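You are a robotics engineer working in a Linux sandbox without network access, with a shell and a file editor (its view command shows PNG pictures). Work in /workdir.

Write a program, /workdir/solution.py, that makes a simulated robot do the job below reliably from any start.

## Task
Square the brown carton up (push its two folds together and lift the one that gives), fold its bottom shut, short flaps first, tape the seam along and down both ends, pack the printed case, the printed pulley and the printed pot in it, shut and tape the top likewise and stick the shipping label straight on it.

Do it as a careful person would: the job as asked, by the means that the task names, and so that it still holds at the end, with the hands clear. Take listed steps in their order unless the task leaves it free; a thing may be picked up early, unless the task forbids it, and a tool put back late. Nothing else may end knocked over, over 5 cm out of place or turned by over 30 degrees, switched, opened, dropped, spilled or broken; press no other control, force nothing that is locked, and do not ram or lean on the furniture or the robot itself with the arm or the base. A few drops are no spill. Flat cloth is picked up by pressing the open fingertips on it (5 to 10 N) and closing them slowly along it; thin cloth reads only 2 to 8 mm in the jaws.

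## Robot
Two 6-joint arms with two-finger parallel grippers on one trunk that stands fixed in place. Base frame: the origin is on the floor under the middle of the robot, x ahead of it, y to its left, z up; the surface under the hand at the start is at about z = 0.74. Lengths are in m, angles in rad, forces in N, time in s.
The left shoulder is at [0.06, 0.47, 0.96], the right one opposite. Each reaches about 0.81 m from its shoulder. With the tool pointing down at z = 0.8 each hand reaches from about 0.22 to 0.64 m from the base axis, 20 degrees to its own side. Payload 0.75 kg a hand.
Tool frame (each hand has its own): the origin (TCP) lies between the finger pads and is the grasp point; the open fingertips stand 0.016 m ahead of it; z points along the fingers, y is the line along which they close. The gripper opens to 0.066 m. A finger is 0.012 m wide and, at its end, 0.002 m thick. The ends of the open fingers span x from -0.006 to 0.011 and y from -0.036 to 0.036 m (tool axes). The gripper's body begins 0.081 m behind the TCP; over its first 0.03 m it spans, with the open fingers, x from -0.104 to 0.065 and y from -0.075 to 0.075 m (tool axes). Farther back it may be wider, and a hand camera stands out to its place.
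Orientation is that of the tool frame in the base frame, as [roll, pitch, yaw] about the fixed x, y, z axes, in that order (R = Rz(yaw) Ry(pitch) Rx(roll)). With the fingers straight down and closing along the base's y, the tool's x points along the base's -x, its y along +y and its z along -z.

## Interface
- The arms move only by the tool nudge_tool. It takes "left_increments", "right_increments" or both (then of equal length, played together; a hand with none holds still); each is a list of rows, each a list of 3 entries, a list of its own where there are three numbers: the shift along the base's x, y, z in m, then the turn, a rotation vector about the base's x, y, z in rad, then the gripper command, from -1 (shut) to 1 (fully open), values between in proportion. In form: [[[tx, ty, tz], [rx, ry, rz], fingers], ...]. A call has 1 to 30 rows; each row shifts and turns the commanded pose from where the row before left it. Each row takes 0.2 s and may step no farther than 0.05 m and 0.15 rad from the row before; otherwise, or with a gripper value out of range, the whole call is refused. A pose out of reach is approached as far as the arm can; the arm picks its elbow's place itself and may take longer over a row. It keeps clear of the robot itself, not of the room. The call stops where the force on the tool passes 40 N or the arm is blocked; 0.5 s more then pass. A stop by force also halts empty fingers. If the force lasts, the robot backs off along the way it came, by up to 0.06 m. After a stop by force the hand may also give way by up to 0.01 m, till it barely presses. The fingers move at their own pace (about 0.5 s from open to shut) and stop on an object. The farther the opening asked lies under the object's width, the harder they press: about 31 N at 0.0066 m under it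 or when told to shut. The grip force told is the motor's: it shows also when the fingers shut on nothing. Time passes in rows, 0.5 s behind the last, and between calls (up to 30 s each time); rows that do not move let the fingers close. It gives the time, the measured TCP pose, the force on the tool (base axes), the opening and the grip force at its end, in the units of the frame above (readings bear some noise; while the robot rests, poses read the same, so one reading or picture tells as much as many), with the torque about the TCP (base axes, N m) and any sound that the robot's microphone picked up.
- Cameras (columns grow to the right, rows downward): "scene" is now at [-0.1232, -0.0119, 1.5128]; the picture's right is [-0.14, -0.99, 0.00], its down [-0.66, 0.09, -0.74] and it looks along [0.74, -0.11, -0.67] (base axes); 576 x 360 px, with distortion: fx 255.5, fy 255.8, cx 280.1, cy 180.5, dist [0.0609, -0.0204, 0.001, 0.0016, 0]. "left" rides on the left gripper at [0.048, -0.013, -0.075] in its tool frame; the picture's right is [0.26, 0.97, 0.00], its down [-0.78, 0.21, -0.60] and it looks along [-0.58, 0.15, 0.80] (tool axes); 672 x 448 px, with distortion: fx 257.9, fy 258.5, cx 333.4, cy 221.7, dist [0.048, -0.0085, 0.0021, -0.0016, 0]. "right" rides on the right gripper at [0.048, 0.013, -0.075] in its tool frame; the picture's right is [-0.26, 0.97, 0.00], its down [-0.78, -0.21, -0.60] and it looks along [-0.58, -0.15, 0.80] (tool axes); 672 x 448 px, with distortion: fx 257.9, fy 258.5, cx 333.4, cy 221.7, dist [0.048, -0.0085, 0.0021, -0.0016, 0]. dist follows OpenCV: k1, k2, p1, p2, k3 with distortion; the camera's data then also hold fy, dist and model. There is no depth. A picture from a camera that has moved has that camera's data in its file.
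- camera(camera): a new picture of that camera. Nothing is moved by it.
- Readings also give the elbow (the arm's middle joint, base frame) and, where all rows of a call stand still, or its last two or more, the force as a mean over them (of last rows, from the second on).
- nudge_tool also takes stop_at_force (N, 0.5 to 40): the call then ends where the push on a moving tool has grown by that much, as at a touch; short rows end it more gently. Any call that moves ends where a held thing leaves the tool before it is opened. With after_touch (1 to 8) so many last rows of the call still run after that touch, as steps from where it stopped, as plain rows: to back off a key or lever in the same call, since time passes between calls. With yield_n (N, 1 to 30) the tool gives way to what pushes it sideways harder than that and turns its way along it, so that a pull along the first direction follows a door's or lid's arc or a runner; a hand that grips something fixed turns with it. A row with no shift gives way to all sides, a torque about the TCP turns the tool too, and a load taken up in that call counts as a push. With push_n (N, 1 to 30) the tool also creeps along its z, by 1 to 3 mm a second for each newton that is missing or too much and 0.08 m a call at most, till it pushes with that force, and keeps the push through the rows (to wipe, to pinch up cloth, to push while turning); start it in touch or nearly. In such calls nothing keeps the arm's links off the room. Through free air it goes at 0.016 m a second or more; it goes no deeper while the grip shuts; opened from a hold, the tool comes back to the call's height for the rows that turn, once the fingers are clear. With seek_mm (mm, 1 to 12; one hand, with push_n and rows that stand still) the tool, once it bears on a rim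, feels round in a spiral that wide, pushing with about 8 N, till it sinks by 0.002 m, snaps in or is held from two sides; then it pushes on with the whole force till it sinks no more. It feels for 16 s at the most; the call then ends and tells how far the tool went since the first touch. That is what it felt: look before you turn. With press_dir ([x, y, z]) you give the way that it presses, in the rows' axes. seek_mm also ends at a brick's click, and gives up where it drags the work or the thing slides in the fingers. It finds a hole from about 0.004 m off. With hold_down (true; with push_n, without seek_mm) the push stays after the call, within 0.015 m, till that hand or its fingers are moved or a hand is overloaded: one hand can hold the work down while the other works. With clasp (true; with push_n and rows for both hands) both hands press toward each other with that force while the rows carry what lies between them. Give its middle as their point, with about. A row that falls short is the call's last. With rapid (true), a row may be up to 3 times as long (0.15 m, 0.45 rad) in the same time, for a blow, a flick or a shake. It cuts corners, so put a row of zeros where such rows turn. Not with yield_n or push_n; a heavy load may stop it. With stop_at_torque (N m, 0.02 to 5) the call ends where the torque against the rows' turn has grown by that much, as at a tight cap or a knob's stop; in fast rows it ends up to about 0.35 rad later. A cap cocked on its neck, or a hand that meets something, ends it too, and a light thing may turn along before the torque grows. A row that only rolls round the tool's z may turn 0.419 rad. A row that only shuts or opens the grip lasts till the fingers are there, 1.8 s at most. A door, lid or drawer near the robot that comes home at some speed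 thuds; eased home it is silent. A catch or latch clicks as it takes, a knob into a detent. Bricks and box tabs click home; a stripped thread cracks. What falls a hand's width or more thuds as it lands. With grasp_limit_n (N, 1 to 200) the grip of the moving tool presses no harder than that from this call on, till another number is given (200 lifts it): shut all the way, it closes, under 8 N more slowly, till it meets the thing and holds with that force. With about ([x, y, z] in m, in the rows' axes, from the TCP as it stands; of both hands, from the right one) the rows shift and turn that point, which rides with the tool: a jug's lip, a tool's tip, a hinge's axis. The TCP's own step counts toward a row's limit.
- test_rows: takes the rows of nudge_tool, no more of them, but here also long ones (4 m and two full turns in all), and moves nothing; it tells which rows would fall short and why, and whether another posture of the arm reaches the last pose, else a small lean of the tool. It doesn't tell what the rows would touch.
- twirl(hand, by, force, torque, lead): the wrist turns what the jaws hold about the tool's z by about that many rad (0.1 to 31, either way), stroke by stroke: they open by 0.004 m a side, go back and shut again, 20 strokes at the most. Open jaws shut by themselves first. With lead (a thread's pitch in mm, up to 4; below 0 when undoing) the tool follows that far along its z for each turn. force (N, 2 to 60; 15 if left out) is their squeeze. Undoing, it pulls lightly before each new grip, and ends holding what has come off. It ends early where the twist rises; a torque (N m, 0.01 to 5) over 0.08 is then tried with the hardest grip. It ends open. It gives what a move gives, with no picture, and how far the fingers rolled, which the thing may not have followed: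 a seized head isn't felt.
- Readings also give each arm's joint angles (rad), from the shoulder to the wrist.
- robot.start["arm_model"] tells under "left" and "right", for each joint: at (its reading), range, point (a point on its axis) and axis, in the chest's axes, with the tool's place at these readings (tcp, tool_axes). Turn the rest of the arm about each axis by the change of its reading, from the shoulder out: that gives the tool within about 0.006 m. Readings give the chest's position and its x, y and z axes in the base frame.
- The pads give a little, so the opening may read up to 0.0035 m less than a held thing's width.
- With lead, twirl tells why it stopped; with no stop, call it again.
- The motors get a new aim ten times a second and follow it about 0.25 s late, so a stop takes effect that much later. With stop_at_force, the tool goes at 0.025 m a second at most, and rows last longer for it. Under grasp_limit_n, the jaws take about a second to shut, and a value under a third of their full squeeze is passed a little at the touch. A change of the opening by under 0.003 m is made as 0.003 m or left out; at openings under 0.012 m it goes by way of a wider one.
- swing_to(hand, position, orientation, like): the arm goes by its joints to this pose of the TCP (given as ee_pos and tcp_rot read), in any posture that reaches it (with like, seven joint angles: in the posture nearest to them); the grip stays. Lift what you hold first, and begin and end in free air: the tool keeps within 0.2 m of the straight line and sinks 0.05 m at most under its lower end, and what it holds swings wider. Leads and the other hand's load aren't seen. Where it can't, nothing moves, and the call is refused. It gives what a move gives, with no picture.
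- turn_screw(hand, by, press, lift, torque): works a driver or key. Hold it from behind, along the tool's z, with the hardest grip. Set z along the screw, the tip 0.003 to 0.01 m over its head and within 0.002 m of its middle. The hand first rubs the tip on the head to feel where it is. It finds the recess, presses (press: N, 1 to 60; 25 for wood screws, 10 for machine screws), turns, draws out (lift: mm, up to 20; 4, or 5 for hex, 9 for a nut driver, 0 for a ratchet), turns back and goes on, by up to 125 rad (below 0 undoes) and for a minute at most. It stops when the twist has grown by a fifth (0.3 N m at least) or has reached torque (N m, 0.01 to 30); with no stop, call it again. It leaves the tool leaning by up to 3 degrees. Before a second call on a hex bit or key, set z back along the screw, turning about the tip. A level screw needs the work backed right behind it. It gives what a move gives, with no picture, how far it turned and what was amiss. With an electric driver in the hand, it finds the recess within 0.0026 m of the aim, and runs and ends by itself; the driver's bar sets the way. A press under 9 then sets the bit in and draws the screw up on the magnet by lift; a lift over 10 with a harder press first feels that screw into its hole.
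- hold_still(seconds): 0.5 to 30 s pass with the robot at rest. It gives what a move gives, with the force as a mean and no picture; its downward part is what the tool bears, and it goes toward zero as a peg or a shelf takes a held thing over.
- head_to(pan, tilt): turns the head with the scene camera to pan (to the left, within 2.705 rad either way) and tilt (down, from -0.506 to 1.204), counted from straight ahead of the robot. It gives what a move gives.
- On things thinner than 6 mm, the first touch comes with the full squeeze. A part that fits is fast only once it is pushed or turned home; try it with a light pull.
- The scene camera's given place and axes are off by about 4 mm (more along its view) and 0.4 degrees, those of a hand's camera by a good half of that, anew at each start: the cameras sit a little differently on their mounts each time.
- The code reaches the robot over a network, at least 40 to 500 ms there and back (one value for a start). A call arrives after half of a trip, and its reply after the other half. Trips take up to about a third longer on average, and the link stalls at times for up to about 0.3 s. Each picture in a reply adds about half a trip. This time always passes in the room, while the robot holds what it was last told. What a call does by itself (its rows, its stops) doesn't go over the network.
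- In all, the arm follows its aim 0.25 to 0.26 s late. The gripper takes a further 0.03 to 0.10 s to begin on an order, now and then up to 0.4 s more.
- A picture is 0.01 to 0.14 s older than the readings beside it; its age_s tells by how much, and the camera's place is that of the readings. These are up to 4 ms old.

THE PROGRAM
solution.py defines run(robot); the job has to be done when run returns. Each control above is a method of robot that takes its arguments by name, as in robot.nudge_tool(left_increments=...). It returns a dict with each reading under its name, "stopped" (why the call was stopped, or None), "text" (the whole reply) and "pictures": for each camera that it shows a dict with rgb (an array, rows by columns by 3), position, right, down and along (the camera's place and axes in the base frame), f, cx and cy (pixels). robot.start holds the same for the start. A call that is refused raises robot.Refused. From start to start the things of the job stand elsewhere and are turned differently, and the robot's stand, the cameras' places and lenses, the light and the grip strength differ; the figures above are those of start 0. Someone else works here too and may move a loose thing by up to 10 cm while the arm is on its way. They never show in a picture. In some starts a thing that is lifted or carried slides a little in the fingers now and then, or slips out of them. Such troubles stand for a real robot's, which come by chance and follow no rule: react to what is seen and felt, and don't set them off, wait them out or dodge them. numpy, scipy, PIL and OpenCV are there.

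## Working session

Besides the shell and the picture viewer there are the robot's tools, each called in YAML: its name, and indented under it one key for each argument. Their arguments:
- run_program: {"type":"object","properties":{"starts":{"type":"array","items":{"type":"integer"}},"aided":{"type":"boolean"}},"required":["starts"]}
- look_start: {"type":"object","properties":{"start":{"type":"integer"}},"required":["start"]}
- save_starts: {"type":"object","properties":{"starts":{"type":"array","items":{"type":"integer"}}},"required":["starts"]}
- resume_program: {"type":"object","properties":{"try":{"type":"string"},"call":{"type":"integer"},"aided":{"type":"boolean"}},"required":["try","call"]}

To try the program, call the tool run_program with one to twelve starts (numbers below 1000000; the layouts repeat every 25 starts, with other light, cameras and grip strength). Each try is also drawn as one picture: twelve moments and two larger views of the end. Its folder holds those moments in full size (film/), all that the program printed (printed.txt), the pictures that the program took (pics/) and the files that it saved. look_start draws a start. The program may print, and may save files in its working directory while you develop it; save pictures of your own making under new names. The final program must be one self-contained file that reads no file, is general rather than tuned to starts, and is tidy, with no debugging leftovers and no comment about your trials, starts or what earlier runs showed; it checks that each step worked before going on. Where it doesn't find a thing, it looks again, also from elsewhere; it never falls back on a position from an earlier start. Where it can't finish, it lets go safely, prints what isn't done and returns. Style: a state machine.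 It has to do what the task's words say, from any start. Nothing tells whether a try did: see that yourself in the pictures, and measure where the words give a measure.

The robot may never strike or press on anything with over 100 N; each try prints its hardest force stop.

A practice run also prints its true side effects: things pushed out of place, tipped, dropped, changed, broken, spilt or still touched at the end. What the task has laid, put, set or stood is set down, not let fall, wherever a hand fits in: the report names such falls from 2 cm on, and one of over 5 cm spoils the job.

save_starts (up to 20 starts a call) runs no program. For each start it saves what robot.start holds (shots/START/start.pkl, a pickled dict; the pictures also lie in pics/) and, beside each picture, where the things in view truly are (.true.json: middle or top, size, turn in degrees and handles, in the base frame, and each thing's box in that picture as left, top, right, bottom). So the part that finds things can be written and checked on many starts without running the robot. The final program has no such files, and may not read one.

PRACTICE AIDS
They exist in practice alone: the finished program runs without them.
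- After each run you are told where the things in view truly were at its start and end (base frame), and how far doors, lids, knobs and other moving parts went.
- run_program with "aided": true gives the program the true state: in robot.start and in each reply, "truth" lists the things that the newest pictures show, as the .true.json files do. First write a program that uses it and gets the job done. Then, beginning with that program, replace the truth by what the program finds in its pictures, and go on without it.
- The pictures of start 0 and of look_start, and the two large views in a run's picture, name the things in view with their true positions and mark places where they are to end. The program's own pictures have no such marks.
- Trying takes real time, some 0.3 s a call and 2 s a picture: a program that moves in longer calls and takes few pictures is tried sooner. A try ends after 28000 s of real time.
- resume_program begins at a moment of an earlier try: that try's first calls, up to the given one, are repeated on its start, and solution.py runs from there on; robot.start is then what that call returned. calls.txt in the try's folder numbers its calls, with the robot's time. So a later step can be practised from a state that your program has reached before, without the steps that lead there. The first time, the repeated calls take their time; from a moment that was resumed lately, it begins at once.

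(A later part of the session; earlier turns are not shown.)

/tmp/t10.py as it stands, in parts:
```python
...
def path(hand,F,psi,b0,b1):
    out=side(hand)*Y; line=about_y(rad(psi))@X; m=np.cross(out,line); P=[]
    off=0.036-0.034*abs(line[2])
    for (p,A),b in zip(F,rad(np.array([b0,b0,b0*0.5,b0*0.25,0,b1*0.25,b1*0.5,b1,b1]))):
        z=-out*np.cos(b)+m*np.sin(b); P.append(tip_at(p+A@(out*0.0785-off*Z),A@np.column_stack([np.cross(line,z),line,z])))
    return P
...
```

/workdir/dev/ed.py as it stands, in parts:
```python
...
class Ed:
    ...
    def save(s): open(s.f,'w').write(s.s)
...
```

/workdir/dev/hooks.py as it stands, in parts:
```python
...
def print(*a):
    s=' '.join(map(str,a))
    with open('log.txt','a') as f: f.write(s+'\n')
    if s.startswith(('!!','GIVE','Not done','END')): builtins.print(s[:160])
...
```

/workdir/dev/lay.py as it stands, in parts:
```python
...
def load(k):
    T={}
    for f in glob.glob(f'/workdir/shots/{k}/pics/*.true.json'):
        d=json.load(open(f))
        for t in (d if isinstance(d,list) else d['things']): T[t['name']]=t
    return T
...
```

```bash
cd /workdir; cat src/h_job.py
```

```text
# ---------------------------------------------------------------- the job

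# Camera place, the point on the table it looks at (y toward the hand's own side), and roll.
SURVEY = (((0.30, 0.38, 1.08), (0.42, 0.36), 0.0), ((0.44, 0.38, 1.05), (0.55, 0.32), -0.3),
          ((0.44, 0.24, 1.08), (0.44, 0.34), 0.8), ((0.48, 0.32, 1.06), (0.50, 0.18), -1.3),
          ((0.47, 0.17, 1.06), (0.62, 0.08), -0.4), ((0.41, 0.12, 1.06), (0.45, -0.12), -1.3),
          ((0.28, 0.14, 1.07), (0.38, 0.10), 0.1), ((0.30, 0.24, 1.10), (0.55, 0.16), -0.1))
GLANCES = ((0, 0.85), (0.1, 0.8), (-0.1, 0.9))      # the head's pan and tilt, for the first survey and for further ones


class Job:
    def __init__(self, robot):
        self.body = Body(robot)
        self.room = Room()
        self.carton = self.last_look = None
        self.surveys = 0
        self.rightings = 0              # how often a fallen tape gun may still be turned over
        self.parts = {}
        self.gun = self.gun_home = self.hold = self.label = None
        self.slide = self.peeling = None        # the ways chosen to open the carton and to take the label
        self.roll_side = 1              # which end of its roll the right wrist is near when it takes the gun
        self.lack, self.steer = np.zeros(3), 0.0    # what the roller lacks of its aim, and its turn off the track
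        self.along = self.laid = 0.0    # how far along the track the roller has gone, and the tape is laid
        self.taped = 0                  # how many of the carton's ends are taped shut
        self.retaped = False            # whether the tape on its upper end had to be laid again
        self.creased = False            # whether the short flaps of its open end are known to stay down
        self.labelled = False           # whether the label has been laid on the lid
        self.bound_for = None           # where the carton was last to go
        self.carries = None             # the name of the part in the left hand
        self.unpacked, self.slot_side = list(SLOTS), 1

    def survey(self):
        """Looks over the table with all cameras, and makes them agree on its grain and on the flat carton."""
        body = self.body
        for h in HANDS:
            body.swing(h, body.arms[h].resting())
        pan, tilt = GLANCES[self.surveys % len(GLANCES)]
        self.surveys += 1
        body.take(body.robot.head_to(pan=pan, tilt=tilt))
        views = []
        for stops in zip(SURVEY, SURVEY[4:] + SURVEY[:4]):
            body.go(**{h: surveying(h, *stop) for h, stop in zip(HANDS, stops)})
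            views += [(h, body.picture(h)) for h in HANDS]
        body.rest()
        scene = body.picture("scene")
        for camera in HANDS + ("scene",):
            body.gains[camera] = balance([view for h, view in views + [("scene", scene)] if h == camera])
        calibrate(body.arms, views)
        found = [(rough, strength, *locate([view for _, view in views], rough, 0.021, 3))
                 for rough, strength in flat_cartons(scene)]
        rough, _, carton, strength = max(found, key=lambda f: f[1] + f[3])
        self.note("survey", *[x for f in found for x in f[1::2]], carton.centre - rough.centre)
        if strength < 0.24:
            raise Failed("the flat carton is not to be seen")
        R = about_z(carton.yaw - rough.yaw)
        body.head = scene.p, scene.R = carton.centre + R @ (scene.p - rough.centre), R @ scene.R
        self.room.front, back = table_limits(scene)
        self.room.put("leaflet", vec(back + 0.1, 0, 0), 0, (0.2, 1.2), 1.0)
        self.carton, self.last_look = carton, scene
        self.note_things(scene)
        return "place_flat"

    def note_things(self, scene):
        """Notes where the things stand that the hands and the carton must keep clear of."""
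        room = self.room
        self.gun = find_gun(scene) or self.gun
        if self.gun:
            middle, yaw = self.gun
            room.put("gun handle", middle + about_z(yaw) @ HANDLE, yaw, (0.125, 0.03), TABLE + 0.045)
            room.put("gun roll", middle + about_z(yaw) @ HUB, yaw, (0.1, 0.1), TABLE + 0.058)
            room.put("gun roller", middle + about_z(yaw) @ ROLLER, yaw, (0.04, 0.04), TABLE + 0.058)
        middle, yaw, score = find_feeder(scene)
        self.note("feeder", middle, score, None)
        if score > 0.75:
            self.label = middle, yaw
            room.put("feeder", middle + 0.026 * heading(yaw), yaw, (0.12, 0.12), FEEDER_TOP)
            room.put("label", middle, yaw, LABEL_SIZE, FEEDER_TOP)
        row = [found[0] for found in (find_part(scene, name) for name in PART_SIZES) if found]
        if len(row) == 3 and "board" not in room.boxes:
            room.put("board", np.mean(row, 0), bearing(row[0] - row[2]), (0.3, 0.13), PART_FOOT)
        for name in self.unpacked:
            self.see_part(scene, name)

    def see_part(self, view, name):
        found = find_part(view, name)
        if found and "board" in self.room.boxes and not self.room.covers("board", found[0]):
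            found = find_part(view, name, TABLE)
        if found and self.carton.up > 0 and self.room.beside(self.carton).covers("carton", found[0]):
            return None
        if found:
            self.parts[name] = foot, yaw = found
            self.room.put(name, foot, yaw, PART_SIZES[name], foot[2] + PART_SIZES[name][2])
        return found

    def reach(self, moves, shifts=np.zeros((1, 3)), most=1.0):
        """1 where the arms can follow these (hand, path) pairs with ease, below 0 where not at all."""
        ease = np.full(len(shifts), most)
        for hand, path in moves:
            left = ease > -0.3
            ease[left] = np.minimum(ease[left], self.body.arms[hand].margins(path, shifts[left]).max(0) / 0.2)
        return ease

    def choose_place(self, plan, near, yaws, options=(None,), check=lambda carton: 1):
        """The best place for a piece of work, as near to a given one as is easy: (carton, option)."""
        places = grid(vec(0.44, -0.02, 0), X, Y, (0.24, 0.36), 0.01).reshape(-1, 3)
        found = []
        for yaw, (rank, option) in itertools.product([near.yaw, *rad(yaws)], enumerate(options)):
            carton = near.but(yaw=yaw)
            points, moves = plan(carton, option)
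            away = np.vstack([places - near.foot * LEVEL, np.zeros(3)])
            on_table = (points[:, 0].min() + np.ptp(points[:, 0]) / 4 + away[:, 0] - self.room.front) / 0.03
            ease = np.minimum(self.reach(moves, away, 2.0), on_table)
            away, ease = away[ease > -0.25], ease[ease > -0.25]
            points = np.vstack([points] + [gripper_points(path) for _, path in moves])
            ease = np.minimum(ease, self.room.clearance(points, away) / 0.015)
            way = norm(away, axis=1) + 0.15 * abs(wrap(yaw - near.yaw))
            price = 1.5 * way + 0.55 * (near is self.carton) * (way > 0) + 0.03 * rank - 0.1 * np.clip(ease - 1, 0, 1)
            ease = np.minimum(ease, 1)
            found += [(ease[k], price[k], carton.centre + away[k], yaw, option) for k in np.flatnonzero(ease > -0.4)]
        best, most = None, -np.inf
        for ease, price, place, yaw, option in sorted(found, key=lambda f: f[1] - f[0])[:400]:
            if ease - price > most:
                carton = near.but(place=place, yaw=yaw)
                ease = min(ease, check(carton))
                if ease > -0.4 and ease - price > most:
                    best, most = (carton, option), ease - price
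        if not best:
            raise Failed("there is no place for the carton within reach")
        return best

    def drag_way(self, goal):
        """The places that the carton passes on its way to a goal, and the ease of that way."""
        now = self.carton
        if self.is_at(goal):
            return [], 1
        ways, paths = [], towing_paths if now.up and self.taped <= (now.up > 0) else drag_paths
        for aside in (np.zeros(3), -0.03 * X, 0.04 * Y - 0.02 * X, 0.04 * Y, -0.03 * Y):
            stops = [now.but(place=now.centre + (goal.centre - now.centre) * f + aside * min(1, 4 * f, 4 - 4 * f),
                             yaw=now.yaw + wrap(goal.yaw - now.yaw) * f) for f in np.linspace(0, 1, 9)]
            ease = min(1, self.room.clearance(np.vstack([c.outline() for c in stops[1:]])) / 0.01 + 0.7)
            ways.append((stops, min(ease, *self.reach(paths(stops).items())) if ease > 0 else ease))
            if ways[-1][1] >= 1:
                break
        return strongest(ways)

    def plan_opening(self):
        """A place to open the carton, and how far it may slide there."""
        return self.choose_place(opening, self.carton, np.arange(-125, -80, 6), (0.1, 0.07, 0.13),
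                                 lambda flat: self.drag_way(flat)[1])

    def plan_closing(self, near, check):
        return self.choose_place(closing, near, np.arange(-40, -4, 5), check=check)

    def plan_packing(self, near, check=lambda carton: 1):
        handy = [name for name in self.unpacked if name in self.parts and self.pick_way(name, self.room)[1] > -0.6]
        return self.choose_place(packing, near, np.arange(-65, 0, 10), (1, -1), lambda carton: min(
            check(carton), wrist_room(carton),
            *(self.pick_way(name, self.room.beside(carton))[1] + 0.5 for name in handy)))

    def pick_way(self, name, room):
        """The best way for the left hand to lean at a part, as (direction, degrees), and its ease."""
        place, yaw = self.parts[name]
        if name != "case":
            yaw = bearing(from_shoulder("left", place))
        best, angles = (None, -np.inf), (0, 180) if name == "case" else (0, 30, -30, 60, -60, 90, -90)
        for angle, lean in itertools.product(angles, (25, 15, 35)):
            way, price = (heading(yaw + rad(angle)), lean), abs(lean - 25) / 30
            if 1 - price > best[1]:
                path = picking_path(name, place, *way, self.slot_side)
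                ease = min(room.clearance(gripper_points(path), but=(name, "board")) / 0.01,
                           *self.reach([("left", path)]))
                best = strongest([best, (way, ease - price)])
        return best

    def plan_labelling(self):
        """The way to take the label, as (grasp, pitch), and a place for the carton that suits it."""
        def ease(way, room):
            points = gripper_points(densify(peeling_path(self.label, *way)))
            return min(room.clearance(points, but=("label", "feeder", "leaflet")), points[:, 2].min() - TABLE) / 0.015

        def worth(way):
            free = min(ease(way, self.room), *self.reach([("right", peeling_path(self.label, *way))]))
            stays = min(ease(way, self.room.beside(self.carton)), *self.reach(labelling(self.carton, way[0])[1]))
            return free + 0.4 * max(stays, 0) - 0.01 * way[1] - 0.003 * abs(way[0][0] - 25)

        way = max(itertools.product(itertools.product((15, 25, 35, 45), (1, -1)), (18, 25, 33, 42)), key=worth)
        return way, self.choose_place(
            labelling, self.carton, np.arange(-40, 11, 10), way[:1],
            lambda carton: min(ease(way, self.room.beside(carton)), self.drag_way(carton)[1]))[0]

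    def see_carton(self, *guesses, shears=(0,)):
        """Finds the carton, shaped like one of the guesses: near them, else farther off."""
        views, found = [self.body.picture("scene")], []
        for reach, swing in ((0.035, 10), (0.14, 40)):
            found += [locate(views, guess, reach, swing, shears) for guess in guesses or [self.carton]]
            carton, strength = strongest(found)
            self.note("see", carton, strength)
            if strength > 0.5:
                break
        if strength < 0.34:
            raise Failed("the carton is not to be seen as it should be")
        self.carton, self.last_look, self.bound_for = carton, views[0], None
        return carton

    def check_carton(self):
        """A last look, past the hands, before they close in."""
        alike = likeness(self.last_look, self.body.picture("scene"), self.carton)
        self.note("check", alike)
        if alike < 0.62:
            raise Failed("the carton has been moved")

    def drag(self, goal):
        """Slides the flat or the sealed carton to a place, under the fingertips of both hands."""
        body, stops = self.body, self.drag_way(goal)[0]
        above, on = drag_paths(stops, 0.028), drag_paths(stops, -0.009)
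        body.go(grip=dict(left=-1, right=-1), **{h: [shifted(above[h][0], 0.08 * Z)] + on[h] for h in HANDS})
        body.move(**{h: above[h][0] for h in HANDS})
        body.settle(*HANDS)
        self.check_carton()
        body.move(**{h: on[h][0] for h in HANDS}, step=0.012)
        body.move(**on, step=0.012)
        body.move(**{h: above[h][-1] for h in HANDS})
        body.rest()
        self.see_carton(goal, stops[0])

    def place_flat(self):
        goal, self.slide = self.plan_opening()
        self.note("goal", goal, self.slide)
        if self.is_at(goal):
            return "open_up"
        self.drag(goal)
        return "open_up" if self.is_at(goal, 0.012) else "place_flat"

    def is_at(self, goal, within=1e-6):
        return norm(goal.centre - self.carton.centre) + 0.1 * abs(wrap(goal.yaw - self.carton.yaw)) < within

    def open_up(self):
        """Pushes the folds together, lifts the right one, and goes well past square, for the card springs back."""
        body, arm, u, slide = self.body, self.body.arms["right"], self.carton.u, self.slide
        carton = self.carton.but(place=self.carton.centre - 0.012 * u)
        rise = dict(left=0.0, right=0.0)

        def poses(hand, *stages):
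            return [shifted(fold_poses(carton, slide, *stage)[hand], rise[hand] * Z) for stage in stages]

        def height(hand, stage):
            return (body.where(hand)[0] - poses(hand, stage)[0][0])[2]

        now = carton.shear
        body.go(grip=dict(left=0.2, right=0.2), **dict(opening(carton, slide)[1][:2]))
        body.move(left=poses("left", (now, 0, 0.025)), right=poses("right", (now, 0.04, 0.025)))
        body.settle(*HANDS)
        self.check_carton()
        body.move(left=poses("left", (now, 0, 0.004)), right=poses("right", (now, 0.04)), step=0.006)
        body.touch(*HANDS[:1 + (now < 8)])
        rise["left"] = height("left", (now,))
        feel(self, "touch")
        rise["right"] = height("right", (now,)) + 0.004 if now < 8 else 0
        change = 0.0
        for attempt in range(8):
            for gap in (0.03, 0.022, 0.014, 0.008)[attempt > 0:]:
                body.move(right=poses("right", (now, gap)), step=0.005)
                feel(self, gap, ["right"])
                arm.trim = arm.trim + 0.5 * (arm.goal - arm.q) * (gap > 0.01)
            body.move(right=poses("right", (now, -0.002)), step=0.008)
            feel(self, "in")
            if now > 15:
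                break
            body.press(left=5 * u - 2 * Z, right=-11 * u)
            flat = self.span()
            feel(self, "press")
< truncated lines 274-628 >
...n "turn_over" if carton.up < 0 else "place_shut"

    def span(self):
        """Distance between the fingertips of the two hands."""
        (p, R), (q, S) = map(self.body.where, HANDS)
        return norm(p + R @ TIP - q - S @ TIP)

    def turn_over(self):
        body = self.body
        start = self.choose_place(clasp, self.carton, np.arange(-40, 11, 5),
                                  check=lambda c: self.drag_way(c)[1] + 0.5)[0]
        self.note("goal", start)
        if not self.is_at(start):
            self.drag(start)
            return "turn_over"
        goal = self.plan_packing(Carton((0.39, 0.03), rad(-25), 1, 180 - start.shear, start.flaps))[0]
        goal = self.choose_place(clasp, goal, np.arange(-40, 11, 5),
                                 check=lambda c: min(self.reach(turning_paths(start, c).items())))[0]
        self.note("goal", goal)
        paths = turning_paths(start, goal)
        body.go(grip=dict(left=1, right=1), **paths)
        body.move(**{h: paths[h][1] for h in HANDS})
        body.settle(*HANDS)
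        self.check_carton()
        body.move(**{h: paths[h][2] for h in HANDS}, step=0.01)
        self.bound_for, spans = goal, []
        for middle, A, lean in turning_frames(start, goal):
            body.move(**clasping(middle, A, lean), step=0.015, angle=0.08,
                      push={h: -9 * side(h) * A[:, 1] for h in HANDS})
            cshow(self, lean)
            spans.append(self.span())
            if spans[-1] < max(0.135, spans[0] - 0.014):
                raise Failed("the carton has slipped from the hands")
        self.carton = goal
        body.move(**{h: paths[h][-2] for h in HANDS}, step=0.006, push={h: 0 * Z for h in HANDS})
        body.move(**{h: paths[h][-1] for h in HANDS})
        body.rest()
        self.see_carton(shears=(-4, 0, 4))
        return "place_open"

    def seek_part(self):
        return "pick_part" if self.see_part(self.body.picture("scene"), self.unpacked[0]) else "check_part"

    def pick_part(self):
        body, name = self.body, self.unpacked[0]
        if self.pick_way(name, self.room)[1] < -0.6:
            return "draw_part"
        way, ease = self.pick_way(name, self.room.beside(self.carton))
        self.note("pick", way, ease, None)
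        if ease < -1:
            return "place_open"
        body.go(grip=dict(left=OPENING[name]), left=picking_path(name, self.parts[name][0], *way, self.slot_side))
        for attempt in range(6):
            was = self.parts[name][0]
            path = picking_path(name, was, *way, self.slot_side)
            body.move(left=path[1 + (attempt > 0)])
            body.settle("left")
            found = self.see_part(body.picture("left"), name)
            self.note(name, found and found[0] - was, found and deg(found[1]), way, body.robot.T["printed " + name]["centre"], body.robot.T["printed " + name]["yaw"], None)
            if not found or norm(found[0] - was) > (0.015 if attempt else 0.04):
                raise Failed("the %s is not under the hand" % name)
            if attempt and norm(found[0] - was) < 0.005:
                break
            if name == "case":
                askew = wrap(found[1] - bearing(way[0]), np.pi)
                if abs(askew) > rad(15):
                    body.move(left=path[0])
                    return "pick_part"
                way = heading(bearing(way[0]) + askew), way[1]
        body.move(left=path[3], step=0.01)
        body.grip(left=-1)
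        self.note("width", body.width("left"), None)
        if not GRASPED[name][0] < body.width("left") < GRASPED[name][1]:
            raise Failed("the %s is not in the fingers" % name)
        self.carries = name
        body.move(left=shifted(path[3], 0.03 * Z), step=0.015)
        body.move(left=path[1::-1])
        return "put_part"

    def draw_part(self):
        """Brings a part nearer that the hand cannot take where it lies."""
        body, name = self.body, self.unpacked[0]
        path = hooking_path(name, *self.parts[name])
        body.go(grip=dict(left=-1), left=path)
        body.move(left=path[1])
        body.settle("left")
        if not self.see_part(body.picture("left"), name):
            raise Failed("the %s is not under the hand" % name)
        path = hooking_path(name, *self.parts[name])
        body.move(left=path[2:5], step=0.01)
        body.move(left=path[5:])
        body.rest("left")
        return "seek_part"

    def put_part(self):
        body, name = self.body, self.carries
        path = packing_path(self.see_carton(), name, self.slot_side)
        body.go(left=path)
        body.settle("left")
        self.check_carton()
        body.move(left=path[1:], step=0.015)
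        self.note(body.width("left"), body.lag("left"))
        if body.lag("left")[2] > 0.018:         # the wrist may have come down on a flap's edge
            path = packing_path(self.carton, name, self.slot_side, 23)
            body.move(left=path[-2:], step=0.015)
            self.note("again", body.width("left"), body.lag("left"), body.robot.T["printed " + name])
        body.grip(left=-0.4 if name == "pot" else 1)
        self.carries = None
        body.move(left=path[-2::-1], step=0.02)
        return "check_part"

    def check_part(self):
        """Looks into the carton. If the part is not there, looks for it all round."""
        body, name, carton = self.body, self.unpacked[0], self.carton
        body.go(left=self.easiest("left", [
            looking(carton.foot + 0.27 * Z - 0.03 * heading(carton.yaw + roll), carton.foot, carton.yaw + roll)
            for roll in (0, -0.5, -1.0, -1.5)]))
        view = body.picture("left")
        inside = grid(carton.foot + 0.02 * Z, carton.u, carton.n, (0.22, 0.15), 0.002)
        area = view.sample(inside, coloured(view, name).astype(np.float32)).sum() * 0.002 ** 2
        self.note(name, area * 1e4, body.robot.T["printed " + name])
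        if area > 0.0005:
            self.unpacked.remove(name)
            self.room.boxes.pop(name, None)
            body.rest("left")
            self.see_carton()
            return "seek_part" if self.unpacked else "place_open"
        for stop in SURVEY:
            body.go(left=surveying("left", *stop))
            if self.see_part(body.picture("left"), name):
                return "pick_part"
        raise Failed("the %s is nowhere to be seen" % name)

    def easiest(self, hand, poses):
        return max(poses, key=lambda pose: self.reach([(hand, [pose])])[0])

    def place_shut(self):
        """Slides the sealed carton to where it is out of the way to the label, and both hands reach its lid."""
        self.peeling, goal = self.plan_labelling()
        self.note("goal", goal, self.peeling)
        if self.is_at(goal):
            return "take_label"
        self.drag(goal)
        return "take_label" if self.is_at(goal, 0.012) else "place_shut"

    def take_label(self):
        """Pinches the end that stands out over the feeder, and draws the label off."""
        body = self.body
        before = body.picture("scene")
        middle, yaw = self.label
        body.go(right=self.easiest("right", [
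            looking(middle - back * heading(way) + height * Z, middle, way)
            for back, height in ((0.1, 0.17), (0.14, 0.15), (0.17, 0.13))
            for way in (yaw, bearing(from_shoulder("right", middle)))]))
        *self.label, score = find_label(body.picture("right"), *self.label)
        self.note("label", self.label[0], deg(self.label[1]), score, body.robot.T["shipping label"], None)
        if score < 0.45:
            raise Failed("the label is not on its feeder")
        path = peeling_path(self.label, *self.peeling)
        body.go(grip=dict(right=0), right=path)
        body.move(right=path[1])
        body.settle("right")
        bare = uncovered(before, body.picture("scene"), grid(middle, X, Y, (0.16, 0.16), 0.003))
        self.note("again", bare, None)
        if bare > 0.025:
            raise Failed("the feeder has been moved")
        body.move(right=path[2], step=0.012)
        body.grip(right=-1)
        body.move(right=path[3:], step=0.012)
        self.carries = "label"
        return "lay_label"

    def lay_label(self):
        """Sets the label straight over the lid, lays it down, and holds its far end while the fingers draw out."""
        body, grasp = self.body, self.peeling[0]
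        middle, yaw = place = label_place(self.see_carton())
        strokes = smoothing_path(self.carton)
        body.go(right=laying_path(place, grasp))
        for _ in range(3):
            body.move(right=laying_path(place, grasp)[1])
            body.settle("right")
            seen, way, score = find_label(body.picture("scene"), middle + 0.099 * Z, yaw, 0.025, 25, 13)
            self.note("hangs", seen - middle, deg(way - yaw), score, body.robot.T["shipping label"], deg(yaw), None)
            if score < 0.2:
                self.carries = None
                raise Failed("the label is not in the fingers")
            if abs(way - yaw) < rad(2.5) and norm((seen - middle)[:2]) < 0.008:
                break
            place = middle + about_z(yaw - way) @ ((place[0] - seen) * LEVEL), place[1] + yaw - way
        path = laying_path(place, grasp)
        body.go(grip=dict(left=0), left=strokes)
        body.move(right=path[2], step=0.015)
        body.settle("right")
        self.check_carton()
        body.move(right=path[3:6], step=0.008)
        body.move(left=strokes[1])
        body.move(left=strokes[2], step=0.01, push=dict(left=-9 * Z))
        self.carries, self.labelled = None, True
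        body.grip(right=-0.7)
        body.move(right=path[6], step=0.008)
        body.move(right=path[7])
        body.rest("right")
        return "smooth_label"

    def smooth_label(self):
        body = self.body
        strokes = smoothing_path(self.carton)
        if not body.arms["left"].push.any():
            body.go(grip=dict(left=0), left=strokes)
            body.move(left=strokes[1:3], step=0.015, push=dict(left=-9 * Z))
        body.move(left=strokes[3:-2], step=0.008)
        body.move(left=strokes[-2], push=dict(left=0 * Z))
        body.move(left=strokes[-1])
        body.rest("left")
        middle, yaw = label_place(self.see_carton())
        way, score = find_label(body.picture("scene"), middle, yaw, 0.03, 20)[1:]
        self.note("label", deg(way - yaw), score, body.robot.T["shipping label"])
        if score < 0.3 or abs(way - yaw) > rad(8):
            print("Not done: the label does not lie straight on the lid.")
        return None

    def back_off(self, hand):
        """Lifts an empty hand off whatever it touches, and takes it to its resting place."""
        body, arm = self.body, self.body.arms[hand]
        p, R = body.goal(hand)
        up, inward = max(0.05, self.carton.top + 0.04 - p[2]) * Z, -from_shoulder(hand, p)
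        for path in ([(p + 0.03 * Z, R), (p + up + back * inward, R)] for back in (0, 0.03, 0.08)):
            if arm.follow(densify([(p, R)] + path))[1] > -0.1:
                body.move(**{hand: path[0]}, push={hand: 0 * Z}, step=0.012)
                body.move(**{hand: path[1]})
                break
        arm.push = np.zeros(3)
        body.rest(hand)

    def recover(self):
        """After a step has gone wrong: sees to what the hands still hold, or gets them clear."""
        body = self.body
        if self.hold and body.width("right") > 0.015:
            p, R = body.goal("right")
            height = (p + R @ self.hold.roller - self.carton.lid)[2]
            body.shift("right", max(0.005, 0.04 - height) * Z, push=dict(right=0 * Z), step=0.012)
            return "put_gun"
        if self.carries == "label":
            self.back_off("right")
            self.back_off("left")
            return "lay_label"
        if self.carries and body.width("left") > 0.6 * GRASPED[self.carries][0]:
            self.back_off("left")
            return "put_part"
        if self.hold:
            self.rightings = 5
        self.hold = self.carries = None
        body.arms["right"].load = 0.0, TIP
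        body.grip(**{h: max(body.arms[h].grip, min(1, body.width(h) / 0.033 - 0.5)) for h in HANDS})
        for h in HANDS:
            self.back_off(h)
        return "take_stock"

    def take_stock(self):
        """Looks at how things stand, and tells the step to go on from."""
        now, scene = self.carton, self.body.picture("scene")
        self.note_things(scene)
        if self.rightings and not find_gun(scene) and find_fallen_gun(scene):
            return "right_gun"
        if not now.up:
            guesses = [now.but(shear=shear) for shear in (2, 12, 25, 45, 65, 85)]
        elif self.taped > (now.up > 0):
            guesses = [now]
        elif self.creased:
            guesses = [now.folded(90, angle) for angle in (0, 25, 50, 75, 90)]
        else:
            guesses = [now.folded(angle, 0) for angle in ((10, 35, 60, 90) if now.upper_flaps[0] else (0,))]
        carton = self.see_carton(*guesses, *filter(None, [self.bound_for]), shears=(-6, 0, 6))
        if not carton.up:
            return "stand_up" if carton.shear > 68 else "place_flat"
        if self.taped > (carton.up > 0):
            return "smooth_label" if self.labelled else "place_shut" if carton.up > 0 else "turn_over"
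        return {0: "place_open", 90: "check_tape"}.get(carton.upper_flaps[1], "fold_long")

    def let_go(self, hand):
        """Lowers what a hand holds till it bears on something, and opens the fingers."""
        body = self.body
        if (self.hold and hand == "right") or (self.carries in SLOTS and hand == "left"):
                body.touch(hand, step=0.005, most=0.4)
        body.grip(**{hand: 1})

    def give_up(self):
        """Sets down what the hands hold, gets them clear, and tells what is left to do."""
        steps = [self.put_gun] * bool(self.hold) + [
            functools.partial(step, hand) for step in (self.let_go, self.back_off) for hand in HANDS]
        for step in steps:
                step()
        left = (["square the carton up"] * (not (self.carton and self.carton.up))
                + ["shut and tape the bottom"] * (self.taped < 1) + ["pack the " + name for name in self.unpacked]
                + ["shut and tape the top"] * (self.taped < 2) + ["stick the label on"])
        print("Not done: " + ", ".join(left) + ".")

    def note(self, *what):
        pass


def run(robot):
    """Each state is a method of the job, and gives the name of the next one."""
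    job, state, visits = Job(robot), "survey", collections.Counter()
    while state:
        visits[state] += 1
        if visits[state] > 16:
            return job.give_up()
        try:
            state = getattr(job, state)()
        except Exception as trouble:
            print("%s: %s" % (state, trouble))
            state = "recover" if job.carton else "survey"
```

```bash
cd /workdir; sed -n 330,630p src/h_job.py
```

```text
        return "place_open"

    def place_open(self):
        """Tows the standing carton by a flap to where the next piece of work can be done."""
        body = self.body
        packs = self.carton.up > 0 and self.unpacked
        goal, option = (self.plan_packing if packs else self.plan_closing)(
            self.carton, lambda carton: self.drag_way(carton)[1] + 0.5)
        self.slot_side = option or self.slot_side
        stops = self.drag_way(goal)[0]
        self.note("goal", goal)
        if stops:
            path = towing_paths(stops)["left"]
            body.go(grip=dict(left=1), left=[shifted(path[0], 0.075 * Z + 0.03 * self.carton.n)] + path)
            body.move(left=shifted(path[0], 0.045 * Z))
            body.settle("left")
            self.check_carton()
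            body.move(left=path[0], step=0.012)
            body.grip(left=-1)
            if body.width("left") < 0.001:
                raise Failed("the flap is not in the fingers")
            body.move(left=[shifted(pose, 0.003 * Z) for pose in path], step=0.015)
            body.grip(left=0)
            self.carton = goal
            self.back_off("left")
            self.see_carton(shears=(-6, 0, 6))
            if not self.is_at(goal, 0.015):
                return "place_open"
        return "seek_part" if packs else "fold_long" if self.creased else "fold_short"

    def fold_short(self):
        """Folds the short flaps in and pinches them against their walls, so that they stay down."""
        body = self.body
        paths = short_flap_paths(self.carton)
        body.go(grip=dict(left=1, right=1), **paths)
        body.move(**{h: paths[h][1] for h in HANDS})
        body.settle(*HANDS)
        self.check_carton()
        self.carton = self.carton.folded(60, 0)
        for stage in (slice(2, 4), slice(4, 6), slice(6, None)):
            body.move(**{h: paths[h][stage] for h in HANDS}, step=0.012)
            feel(self, stage.start)
        body.grip(left=-1, right=-1)
        feel(self, "%.4f %.4f" % (body.width("left"), body.width("right")))
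        self.creased = all(0.005 < body.width(h) < 0.012 for h in HANDS)
        body.grip(left=1, right=1)
        body.move(**{h: shifted(paths[h][-1], 0.13 * Z) for h in HANDS}, step=0.015)
        if not self.creased:
            raise Failed("a short flap has not gone down")
        body.rest()
        self.see_carton(squared(self.carton).folded(90, 0), shears=(-4, 0, 4))
        return "fold_long"

    def fold_long(self):
        body = self.body
        (_, stop), (_, far), (_, near), (_, both) = long_flap_paths(self.carton)
        body.go(grip=dict(left=-1, right=1), left=far + both, right=stop + near)
        body.move(left=far[1], right=stop[1])
        body.settle(*HANDS)
        self.check_carton()
        body.move(right=stop[2], step=0.012)
        body.move(left=far[2:4], step=0.012)
        feel(self, "far")
        body.move(left=far[4:], step=0.012, push=dict(left=-9 * Z))
        feel(self, "far")
        body.move(right=near[:2])
        body.move(right=near[2], step=0.012, push=dict(left=-12 * Z - 4 * self.carton.n))
        body.move(right=near[3], step=0.012)
        feel(self, "near")
        body.move(right=near[4:6], step=0.012, push=dict(left=-9 * Z, right=-11 * Z))
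        feel(self, "near")
        body.move(left=both[0], push=dict(left=0 * Z))
        body.move(left=both[1], grip=dict(left=1))
        body.move(left=both[2], step=0.012, push=dict(left=-14 * Z))
        feel(self, "both")
        body.move(right=near[6:], push=dict(right=0 * Z))
        body.rest("right")
        feel(self, "held")
        self.carton, score = find_seam(body.picture("left"), self.carton.folded(90, 90))
        self.note("seam", self.carton, score)
        if score < 0.06:
            raise Failed("the long flaps do not meet")
        return "take_gun"

    def take_gun(self):
        body, arm = self.body, self.body.arms["right"]
        self.gun = find_gun(body.picture("scene")) or self.gun
        body.go(grip=dict(right=1), right=gun_path(self.gun))
        self.roll_side = np.sign(arm.goal[5])
        for attempt in range(5):
            found = find_handle(body.picture("right"), self.gun[1])
            self.note("gun", found and found[0] - self.gun[0], found and deg(found[1]), body.robot.T["red tape gun"]["centre"], body.robot.T["red tape gun"]["yaw"], None)
            if not found or norm(found[0] - self.gun[0]) > 0.04:
                raise Failed("the tape gun is not under the hand")
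            if attempt and norm((found[0] - self.gun[0])[:2]) < 0.008:
                break
            self.gun = found
            path = gun_path(self.gun, self.roll_side)
            body.move(right=path[1])
            body.settle("right")
        self.gun_home = self.gun_home or self.gun
        body.move(right=path[2], step=0.012)
        body.grip(right=-1, squeeze=14)
        self.note("gun width", body.width("right"), body.reply["right_grasp_force"], None)
        if not 0.018 < body.width("right") < 0.04:
            raise Failed("the tape gun is not in the fingers")
        self.hold = Hold()
        for pose in path[3:]:
            arm.load = min(Hold.WEIGHT, arm.load[0] + 1.5), self.hold.middle
            body.move(right=pose, step=0.012)
            if pose is path[5]:
                body.grip(right=-1)         # the gun has turned between the pads as far as it should
        body.move(right=swung(path[-1], self.hold.pose(self.carton, *TAPE_WAY[0]), self.roll_side))
        return "aim_gun"

    def roll(self, along, height, lean, ahead=0.0, down=0.0, step=0.008):
        """Sends the roller to a place on the track, pressing ahead or down, and gives the place it got to.

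        The next step makes up for what the arm lacks, and follows the surface that it presses on.
        """
        body, carton = self.body, self.carton
        body.arms["right"].point, body.heard = self.hold.roller, []
        aim, force = vec(along, 0, height), vec(ahead, 0, -down)
        body.move(right=self.hold.pose(carton, aim + self.lack, lean, self.steer, carton.track @ force),
                  step=step, angle=0.05, push=dict(right=carton.track @ force))
        (p, R), (q, S) = body.where("right"), body.goal("right")
        off = (p - q + (R - S) @ self.hold.roller) @ carton.track
        place = aim + self.lack + off
        self.lack = np.clip(self.lack + 0.6 * np.where(np.abs(force) > 2, off, aim - place), -0.025, 0.025)
        gshow(self, f"{mm(aim)[::2]} at{mm(place)} lack{mm(self.lack)} st{deg(self.steer):.0f}", False)
        return place

    def tape_wall(self, start, heights, lean):
        """Steps the roller up to an end wall till tape is heard to run off, and rolls it through these heights.

        Pressed much harder than that, the gun would twist out of the fingers. Gives the place along the track.
        """
        way = -np.sign(start)
        self.roll(start, heights[0], lean, step=0.015)
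        for along in start + way * np.arange(0, 0.058, 0.003):
            wall = self.roll(along, heights[0], lean)[0]
            if "rip" in self.body.heard:
                break
        else:
            wall = start + way * 0.035
        for height in heights[1:]:
            self.roll(wall + 0.004 * way, height, lean)
        return wall

    def tape_lid(self, stop):
        """Rolls on along the seam in short steps. Where no tape is heard to run off, goes back and presses harder."""
        force = 10
        while self.along < stop:
            self.along += 0.01
            lean = np.interp(self.along, (-0.04, 0.04, 0.07), (4, 8, 47))
            place = self.roll(self.along, 0.012, lean, 0.5, force * np.interp(lean, (8, 47), (1, 0.75)))
            if place[2] < 0 and self.along < -0.06:     # it has slipped back off the edge
                self.lack[2] = 0
                self.roll(place[0], 0.025, 0)
                place = self.roll(self.along + 0.008, 0.02, 0)
            elif "rip" in self.body.heard:
                self.laid = self.along
            elif self.along - self.laid > 0.035 and force < 14:
                self.along, force = self.laid - 0.005, force + 2
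        return place

    def sight_roller(self, place, reach=0.0):
        """How far the left hand's camera sees the roller from a place on the track, and the gun's tilt."""
        near = self.carton.lid + self.carton.track @ (place + 0.008 * X)
        seen, tilt, score = find_roller(self.body.picture("left"), self.carton, near, reach)
        self.note("sight", (seen - near) @ self.carton.track, deg(tilt), score, None)
        if score < 0.3:
            raise Failed("the tape gun's roller is not where it should be")
        return seen - near, tilt

    def aim_gun(self):
        """Looks at the gun beyond the far end, and puts right what is known of how it sits in the hand."""
        body = self.body
        self.lack, self.steer = np.zeros(3), 0.0
        self.roll(-0.15, 0.035, 6)
        if body.regain("right"):
            self.lack = np.zeros(3)
        for _ in range(4):
            place = self.roll(-0.15, 0.035, 6)
            off, tilt = self.sight_roller(place, 0.025)
            self.hold = Hold(self.hold.pivot - deg(tilt), self.hold.roller + off @ body.where("right")[1])
            if norm(off) < 0.003 and abs(tilt) < 0.025:
                break
        if abs(self.hold.pivot - Hold.PIVOT) > 16:
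            raise Failed("the tape gun has slid in the fingers")
        return "tape_first_half"

    def tape_first_half(self):
        """Up the far end, over its edge and along the seam. The left hand's camera keeps the roller on its track."""
        body, across = self.body, self.carton.n
        self.tape_wall(-0.148, (-0.036, -0.043, -0.03, -0.02, -0.01, 0, 0.01, 0.02), -2)
        self.roll(-0.1, 0.02, 0)
        self.along = self.laid = -0.108
        for stop in (-0.1, -0.08, -0.05, -0.02, 0.005, 0.02):
            place = self.tape_lid(stop)
            aside = self.sight_roller(vec(place[0], 0, 0.012))[0] @ across
            self.steer = np.clip(-aside / 0.07, -0.12, 0.12)
            self.hold.roller = self.hold.roller + 0.4 * aside * across @ body.where("right")[1]
        self.hold.roller = self.hold.roller - (place[2] - 0.01) * Z @ body.where("right")[1]
        self.lack[2] -= place[2] - 0.01
        return "tape_second_half"

    def tape_second_half(self):
        """The left hand makes way, and the roller goes on to the near end and down it."""
        body, carton = self.body, self.carton
        path = beside_path(carton)
        body.move(left=path[0], push=dict(left=0 * Z))
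        body.move(left=path[1:-1], grip=dict(left=-1))
        body.move(left=path[-1], step=0.012, push=dict(left=-14 * Z))
        level, follow = self.tape_lid(0.075)[2], self.lack[2]
        for along in np.arange(0.09, END + 0.045, 0.007):
            self.lack[2] = follow
            if self.roll(along, 0.012, 47, 0.5, 7.5)[2] < level - 0.006:
                break
        else:
            raise Failed("the roller does not go over the edge")
        self.lack[::2], self.steer = 0, 0.0
        self.hold.roller = self.hold.roller - 0.005 * carton.n @ body.where("right")[1]     # it will twist to the right
        wall = self.tape_wall(END + 0.032, (-0.014, -0.023, -0.032, -0.041, -0.049), 56)
        self.roll(wall + 0.025, -0.049, 56)
        body.move(right=[self.hold.pose(carton, *stage) for stage in TAPE_WAY[-2:]], step=0.015)
        gshow(self, "off")
        return "put_gun"

    def put_gun(self):
        body, arm = self.body, self.body.arms["right"]
        self.back_off("left")
        path = lowering_path(self.gun_home, self.roll_side, self.hold.pivot)
        body.move(right=swung(path[0], self.hold.pose(self.carton, (-0.12, 0, 0.06), 10), self.roll_side)[::-1])
        gshow(self, "top")
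        for pose in path[1:4]:
            body.move(right=pose, step=0.012)
            gshow(self, "low")
            arm.load = max(0, arm.load[0] - 1.5), self.hold.middle
        with contextlib.suppress(Failed):       # the handle may meet the table a little early
            body.move(right=path[4], step=0.008)
        gshow(self, "down")
        body.grip(right=1)
        self.hold = None
        body.move(right=path[5])
        return "check_tape"

    def right_gun(self):
        """Turns over a tape gun that has fallen the wrong way up, and lays it where it was found."""
        body, arm = self.body, self.body.arms["right"]
        self.rightings -= 1
        path = hoisting_path(*find_fallen_gun(body.picture("scene")))
        body.go(grip=dict(right=1), right=path)
        body.move(right=path[1])
        body.settle("right")
        body.move(right=path[2], step=0.01)
        body.grip(right=-1, squeeze=14)
        self.note("gun width", body.width("right"), body.robot.T["red tape gun"], body.where("right")[0], None)
        if body.width("right") < 0.018:
            raise Failed("the tape gun is not in the fingers")
        arm.load = Hold.WEIGHT, TIP
        body.move(right=path[3:], step=0.015)
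        body.grip(right=-1)
        path = righting_path(self.gun_home, body.width("right") > 0.028)
        body.go(right=path)
        gshow2(self)
        arm.load = 0.0, TIP
        body.move(right=path[1:-1], step=0.012)
        gshow2(self)
        body.grip(right=1)
        body.move(right=path[-1])
        body.rest("right")
        gshow2(self)
        return "take_stock"

    def check_tape(self):
        """Looks whether the tape runs all along the seam and down both ends."""
        body, carton = self.body, self.carton
        looks = [looking(carton.lid + about_z(carton.yaw) @ vec(along, across, height), carton.lid + END * carton.u,
                         carton.yaw + roll)
                 for along, across, height, roll in itertools.product(
                     (0.22, 0.2), (-0.17, -0.21), (0.13, 0.16), (1.8, 1.3))]
        body.go(right=self.easiest("right", looks))
        far = body.picture("right")
        body.rest("right")
        carton = self.see_carton(*(carton.folded(90, angle) for angle in (90, 70, 45)))
        scene = body.picture("scene")
        self.note_things(scene)
        down = np.outer(np.arange(0.012, 0.031 if self.retaped else 0.043, 0.006), Z)
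        strip = [tape_on(view, points, carton.n) - least for view, points, least in (
            (far, carton.lid - 0.006 * Z + END * carton.u - down, 0.06),
            (scene, carton.lid + np.outer(np.linspace(0.1, -0.1, 23), carton.u), 0.07),
            (scene, carton.lid - END * carton.u - down, 0.14))]
        self.note("tape", strip[0] / 10, strip[1].min(), strip[1].argmin(), strip[2] / 10)
        self.retaped = np.hstack(strip).min() < 0
        if self.retaped:
            return "fold_long"
        self.taped, self.creased = self.taped + 1, False
        return "turn_over" if carton.up < 0 else "place_shut"

    def span(self):
```

```bash
cd /workdir; for s in 205 215 224 203 210 218 219 214; do echo $s $(ls runs/146_start$s/film | tail -1) $(wc -l < runs/146_start$s/calls.txt) $(ls runs/146_start$s/pics/*.png | wc -l); done; ls runs/146_start224/pics/*.png | xargs -n1 basename | sed 's/.png//' | tr '\n' ' '
```

```text
205 11_1577s.png 857 132
215 11_1000s.png 589 108
224 11_901s.png 562 103
203 11_956s.png 507 95
210 11_1042s.png 679 116
218 11_871s.png 543 100
219 11_952s.png 655 113
214 11_1076s.png 677 122
000_left 000_right 000_scene 006_left 007_right 009_left 010_right 013_left 014_right 017_left 018_right 020_left 021_right 024_left 025_right 027_left 028_right 031_left 032_right 034_scene 039_scene 045_scene 052_scene 058_scene 065_scene 097_scene 104_scene 120_scene 127_scene 137_scene 142_scene 156_left 157_scene 159_right 163_right 180_left 182_left 204_left 207_left 212_left 216_left 220_left 222_left 272_right 274_scene 275_scene 279_scene 284_scene 291_scene 307_scene 310_scene 318_scene 319_scene 322_left 327_left 332_scene 335_scene 341_left 343_scene 344_scene 350_left 355_left 360_scene 364_scene 369_left 371_scene 372_scene 374_left 376_left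 382_left 385_left 390_scene 394_scene 399_left 401_scene 404_scene 412_scene 417_scene 426_scene 431_scene 444_left 445_scene 447_right 450_right 465_left 467_left 491_left 494_left 498_left 502_left 506_left 508_left 556_right 558_scene 559_scene 560_scene 562_right 568_scene 572_scene 578_scene 582_scene 594_scene 595_scene 
```

```bash
cd /workdir; cat > dev/verify.py <<'E'
import sys,os,json,glob
import numpy as np
from PIL import Image,ImageDraw
out,*runs=sys.argv[1:]
W,H=214,214
sheet=Image.new('RGB',(6*W,len(runs)*H))
for r,run in enumerate(runs):
    pics=sorted(((int(os.path.basename(p).split('_')[0]),os.path.basename(p).split('_')[1][:-4],p) for p in glob.glob(run+'/pics/*.png')))
    ck=[i for i in range(len(pics)-2) if pics[i][1]=='right' and pics[i+1][1]==pics[i+2][1]=='scene' and pics[i+2][0]-pics[i+1][0]==1 and pics[i][0]>100 and pics[i+1][0]-pics[i][0]<6]
    def d(p):
        j=json.load(open(p[:-4]+'.json')); return j
    parts=[i for i in range(len(pics)-1) if pics[i][1]=='left' and pics[i][0]>100 and d(pics[i][2])['along'][2]<-0.97 and d(pics[i][2])['position'][2]>0.98 and pics[i+1][1]=='scene' and pics[i+1][0]-pics[i][0]<5]
    lastp=parts[-1]
    b=[i for i in ck if i<lastp][-1]; t=ck[-1]
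    print(run,'checks',[pics[i][0] for i in ck],'parts',[pics[i][0] for i in parts])
    def mid(p,s):
        im=Image.open(p); w,h=im.size
        return im.crop((w//2-s,h//2-s,w//2+s,h//2+s)).resize((W,H),Image.LANCZOS)
    def sc(p,ref):
        j=d(ref); P=np.array(j['position']);a=np.array(j['along']); X=P+a*(0.845-P[2])/a[2]; X=X+np.array([-0.09,0.03,-0.02])
        k=d(p); v=X-np.array(k['position']); z=v@k['along']; x=k['cx']+k['f']*(v@k['right'])/z; y=k['cy']+k['f']*(v@k['down'])/z
        s=48
        return Image.open(p).crop((int(x-s),int(y-s),int(x+s),int(y+s))).resize((W,H),Image.LANCZOS)
    tiles=[mid(pics[b][2],110),sc(pics[b+2][2],pics[b][2]),mid(pics[lastp][2],150),mid(pics[t][2],110),sc(pics[t+2][2],pics[t][2]),sc(pics[-1][2],pics[t][2])]
    for c,x in enumerate(tiles): sheet.paste(x,(c*W,r*H))
    ImageDraw.Draw(sheet).text((3,r*H+3),run.split('start')[1],fill='yellow')
sheet.save(out)
E
python3 dev/verify.py /tmp/v1.png runs/146_start{205,215,224,203}; python3 dev/verify.py /tmp/v2.png runs/146_start{210,218,219,214}
```

```text
Traceback (most recent call last):
  File "/workdir/dev/verify.py", line 13, in <module>
    lastp=parts[-1]
          ~~~~~^^^^
IndexError: list index out of range
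Traceback (most recent call last):
  File "/workdir/dev/verify.py", line 13, in <module>
    lastp=parts[-1]
          ~~~~~^^^^
IndexError: list index out of range
```

```bash
cd /workdir; for n in 341 369 399; do python3 -c "
import json;j=json.load(open('runs/146_start224/pics/${n}_left.json'));print({k:j[k] for k in j if k in('position','along')}, list(j))"; done; grep -n "def looking" -A12 src/*.py | head -30
```

```text
{'position': [0.3863, 0.0711, 1.0049], 'along': [-0.014, -0.4932, -0.8699]} ['position', 'right', 'down', 'along', 'f', 'cx', 'cy', 'fy', 'dist', 'model', 'age_s']
{'position': [0.3834, 0.0684, 1.006], 'along': [-0.0043, -0.4918, -0.8707]} ['position', 'right', 'down', 'along', 'f', 'cx', 'cy', 'fy', 'dist', 'model', 'age_s']
{'position': [0.3849, 0.067, 1.006], 'along': [-0.0038, -0.4959, -0.8683]} ['position', 'right', 'down', 'along', 'f', 'cx', 'cy', 'fy', 'dist', 'model', 'age_s']
src/g_paths.py:13:def looking(place, target, roll):
src/g_paths.py-14-    """Tool pose that puts the hand's camera at a place, with a point in the free part of its picture."""
src/g_paths.py-15-    R = axes(target - place, -heading(roll)) @ about_y(rad(16))
src/g_paths.py-16-    return place - R @ vec(0.048, 0, -0.075), R
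src/g_paths.py-17-
src/g_paths.py-18-
src/g_paths.py-19-def surveying(hand, place, target, roll):
src/g_paths.py-20-    mirror = vec(1, side(hand), 1)
src/g_paths.py-21-    return looking(mirror * place, mirror * (*target, TABLE), roll * side(hand))
src/g_paths.py-22-
src/g_paths.py-23-
src/g_paths.py-24-def drag_paths(stops, height=0.0):
src/g_paths.py-25-    """Shut fingertips on the flat or the sealed carton, as it goes through these places."""
```

```bash
cd /workdir; python3 - <<'E'
s=open('dev/verify.py').read()
s=s.replace("['along'][2]<-0.97 and d(pics[i][2])['position'][2]>0.98","['along'][2]<-0.8 and 1.03>d(pics[i][2])['position'][2]>0.98 and pics[i+2][1]=='scene'").replace("for i in range(len(pics)-1) if pics[i][1]=='left'","for i in range(len(pics)-2) if pics[i][1]=='left'")
s=s.replace("""    def sc(p,ref):
        j=d(ref); P=np.array(j['position']);a=np.array(j['along']); X=P+a*(0.845-P[2])/a[2]; X=X+np.array([-0.09,0.03,-0.02])
""","""    def sc(p,ref):
        X=np.array([0.41,0.0,0.8])
""").replace("s=48","s=52")
s=s.replace("return im.crop((w//2-s,h//2-s,w//2+s,h//2+s))","return im.crop((w//2-s,max(0,h//2-s-95),w//2+s,max(0,h//2-s-95)+2*s))")
open('dev/verify.py','w').write(s)
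E
python3 dev/verify.py /tmp/v1.png runs/146_start{205,215,224,203}; python3 dev/verify.py /tmp/v2.png runs/146_start{210,218,219,214}
```

```text
runs/146_start205 checks [266, 540, 699, 854] parts [326, 349, 372]
runs/146_start215 checks [257, 572] parts [349, 369, 393]
runs/146_start224 checks [272, 556] parts [341, 369, 399]
runs/146_start203 checks [246, 507] parts [304, 326, 349]
runs/146_start210 checks [263, 532, 666] parts [316, 340, 368]
runs/146_start218 checks [281, 530] parts [330, 352, 378]
runs/146_start219 checks [257, 510, 646] parts [302, 324, 348]
runs/146_start214 checks [248, 386, 652] parts [451, 471, 493]
```

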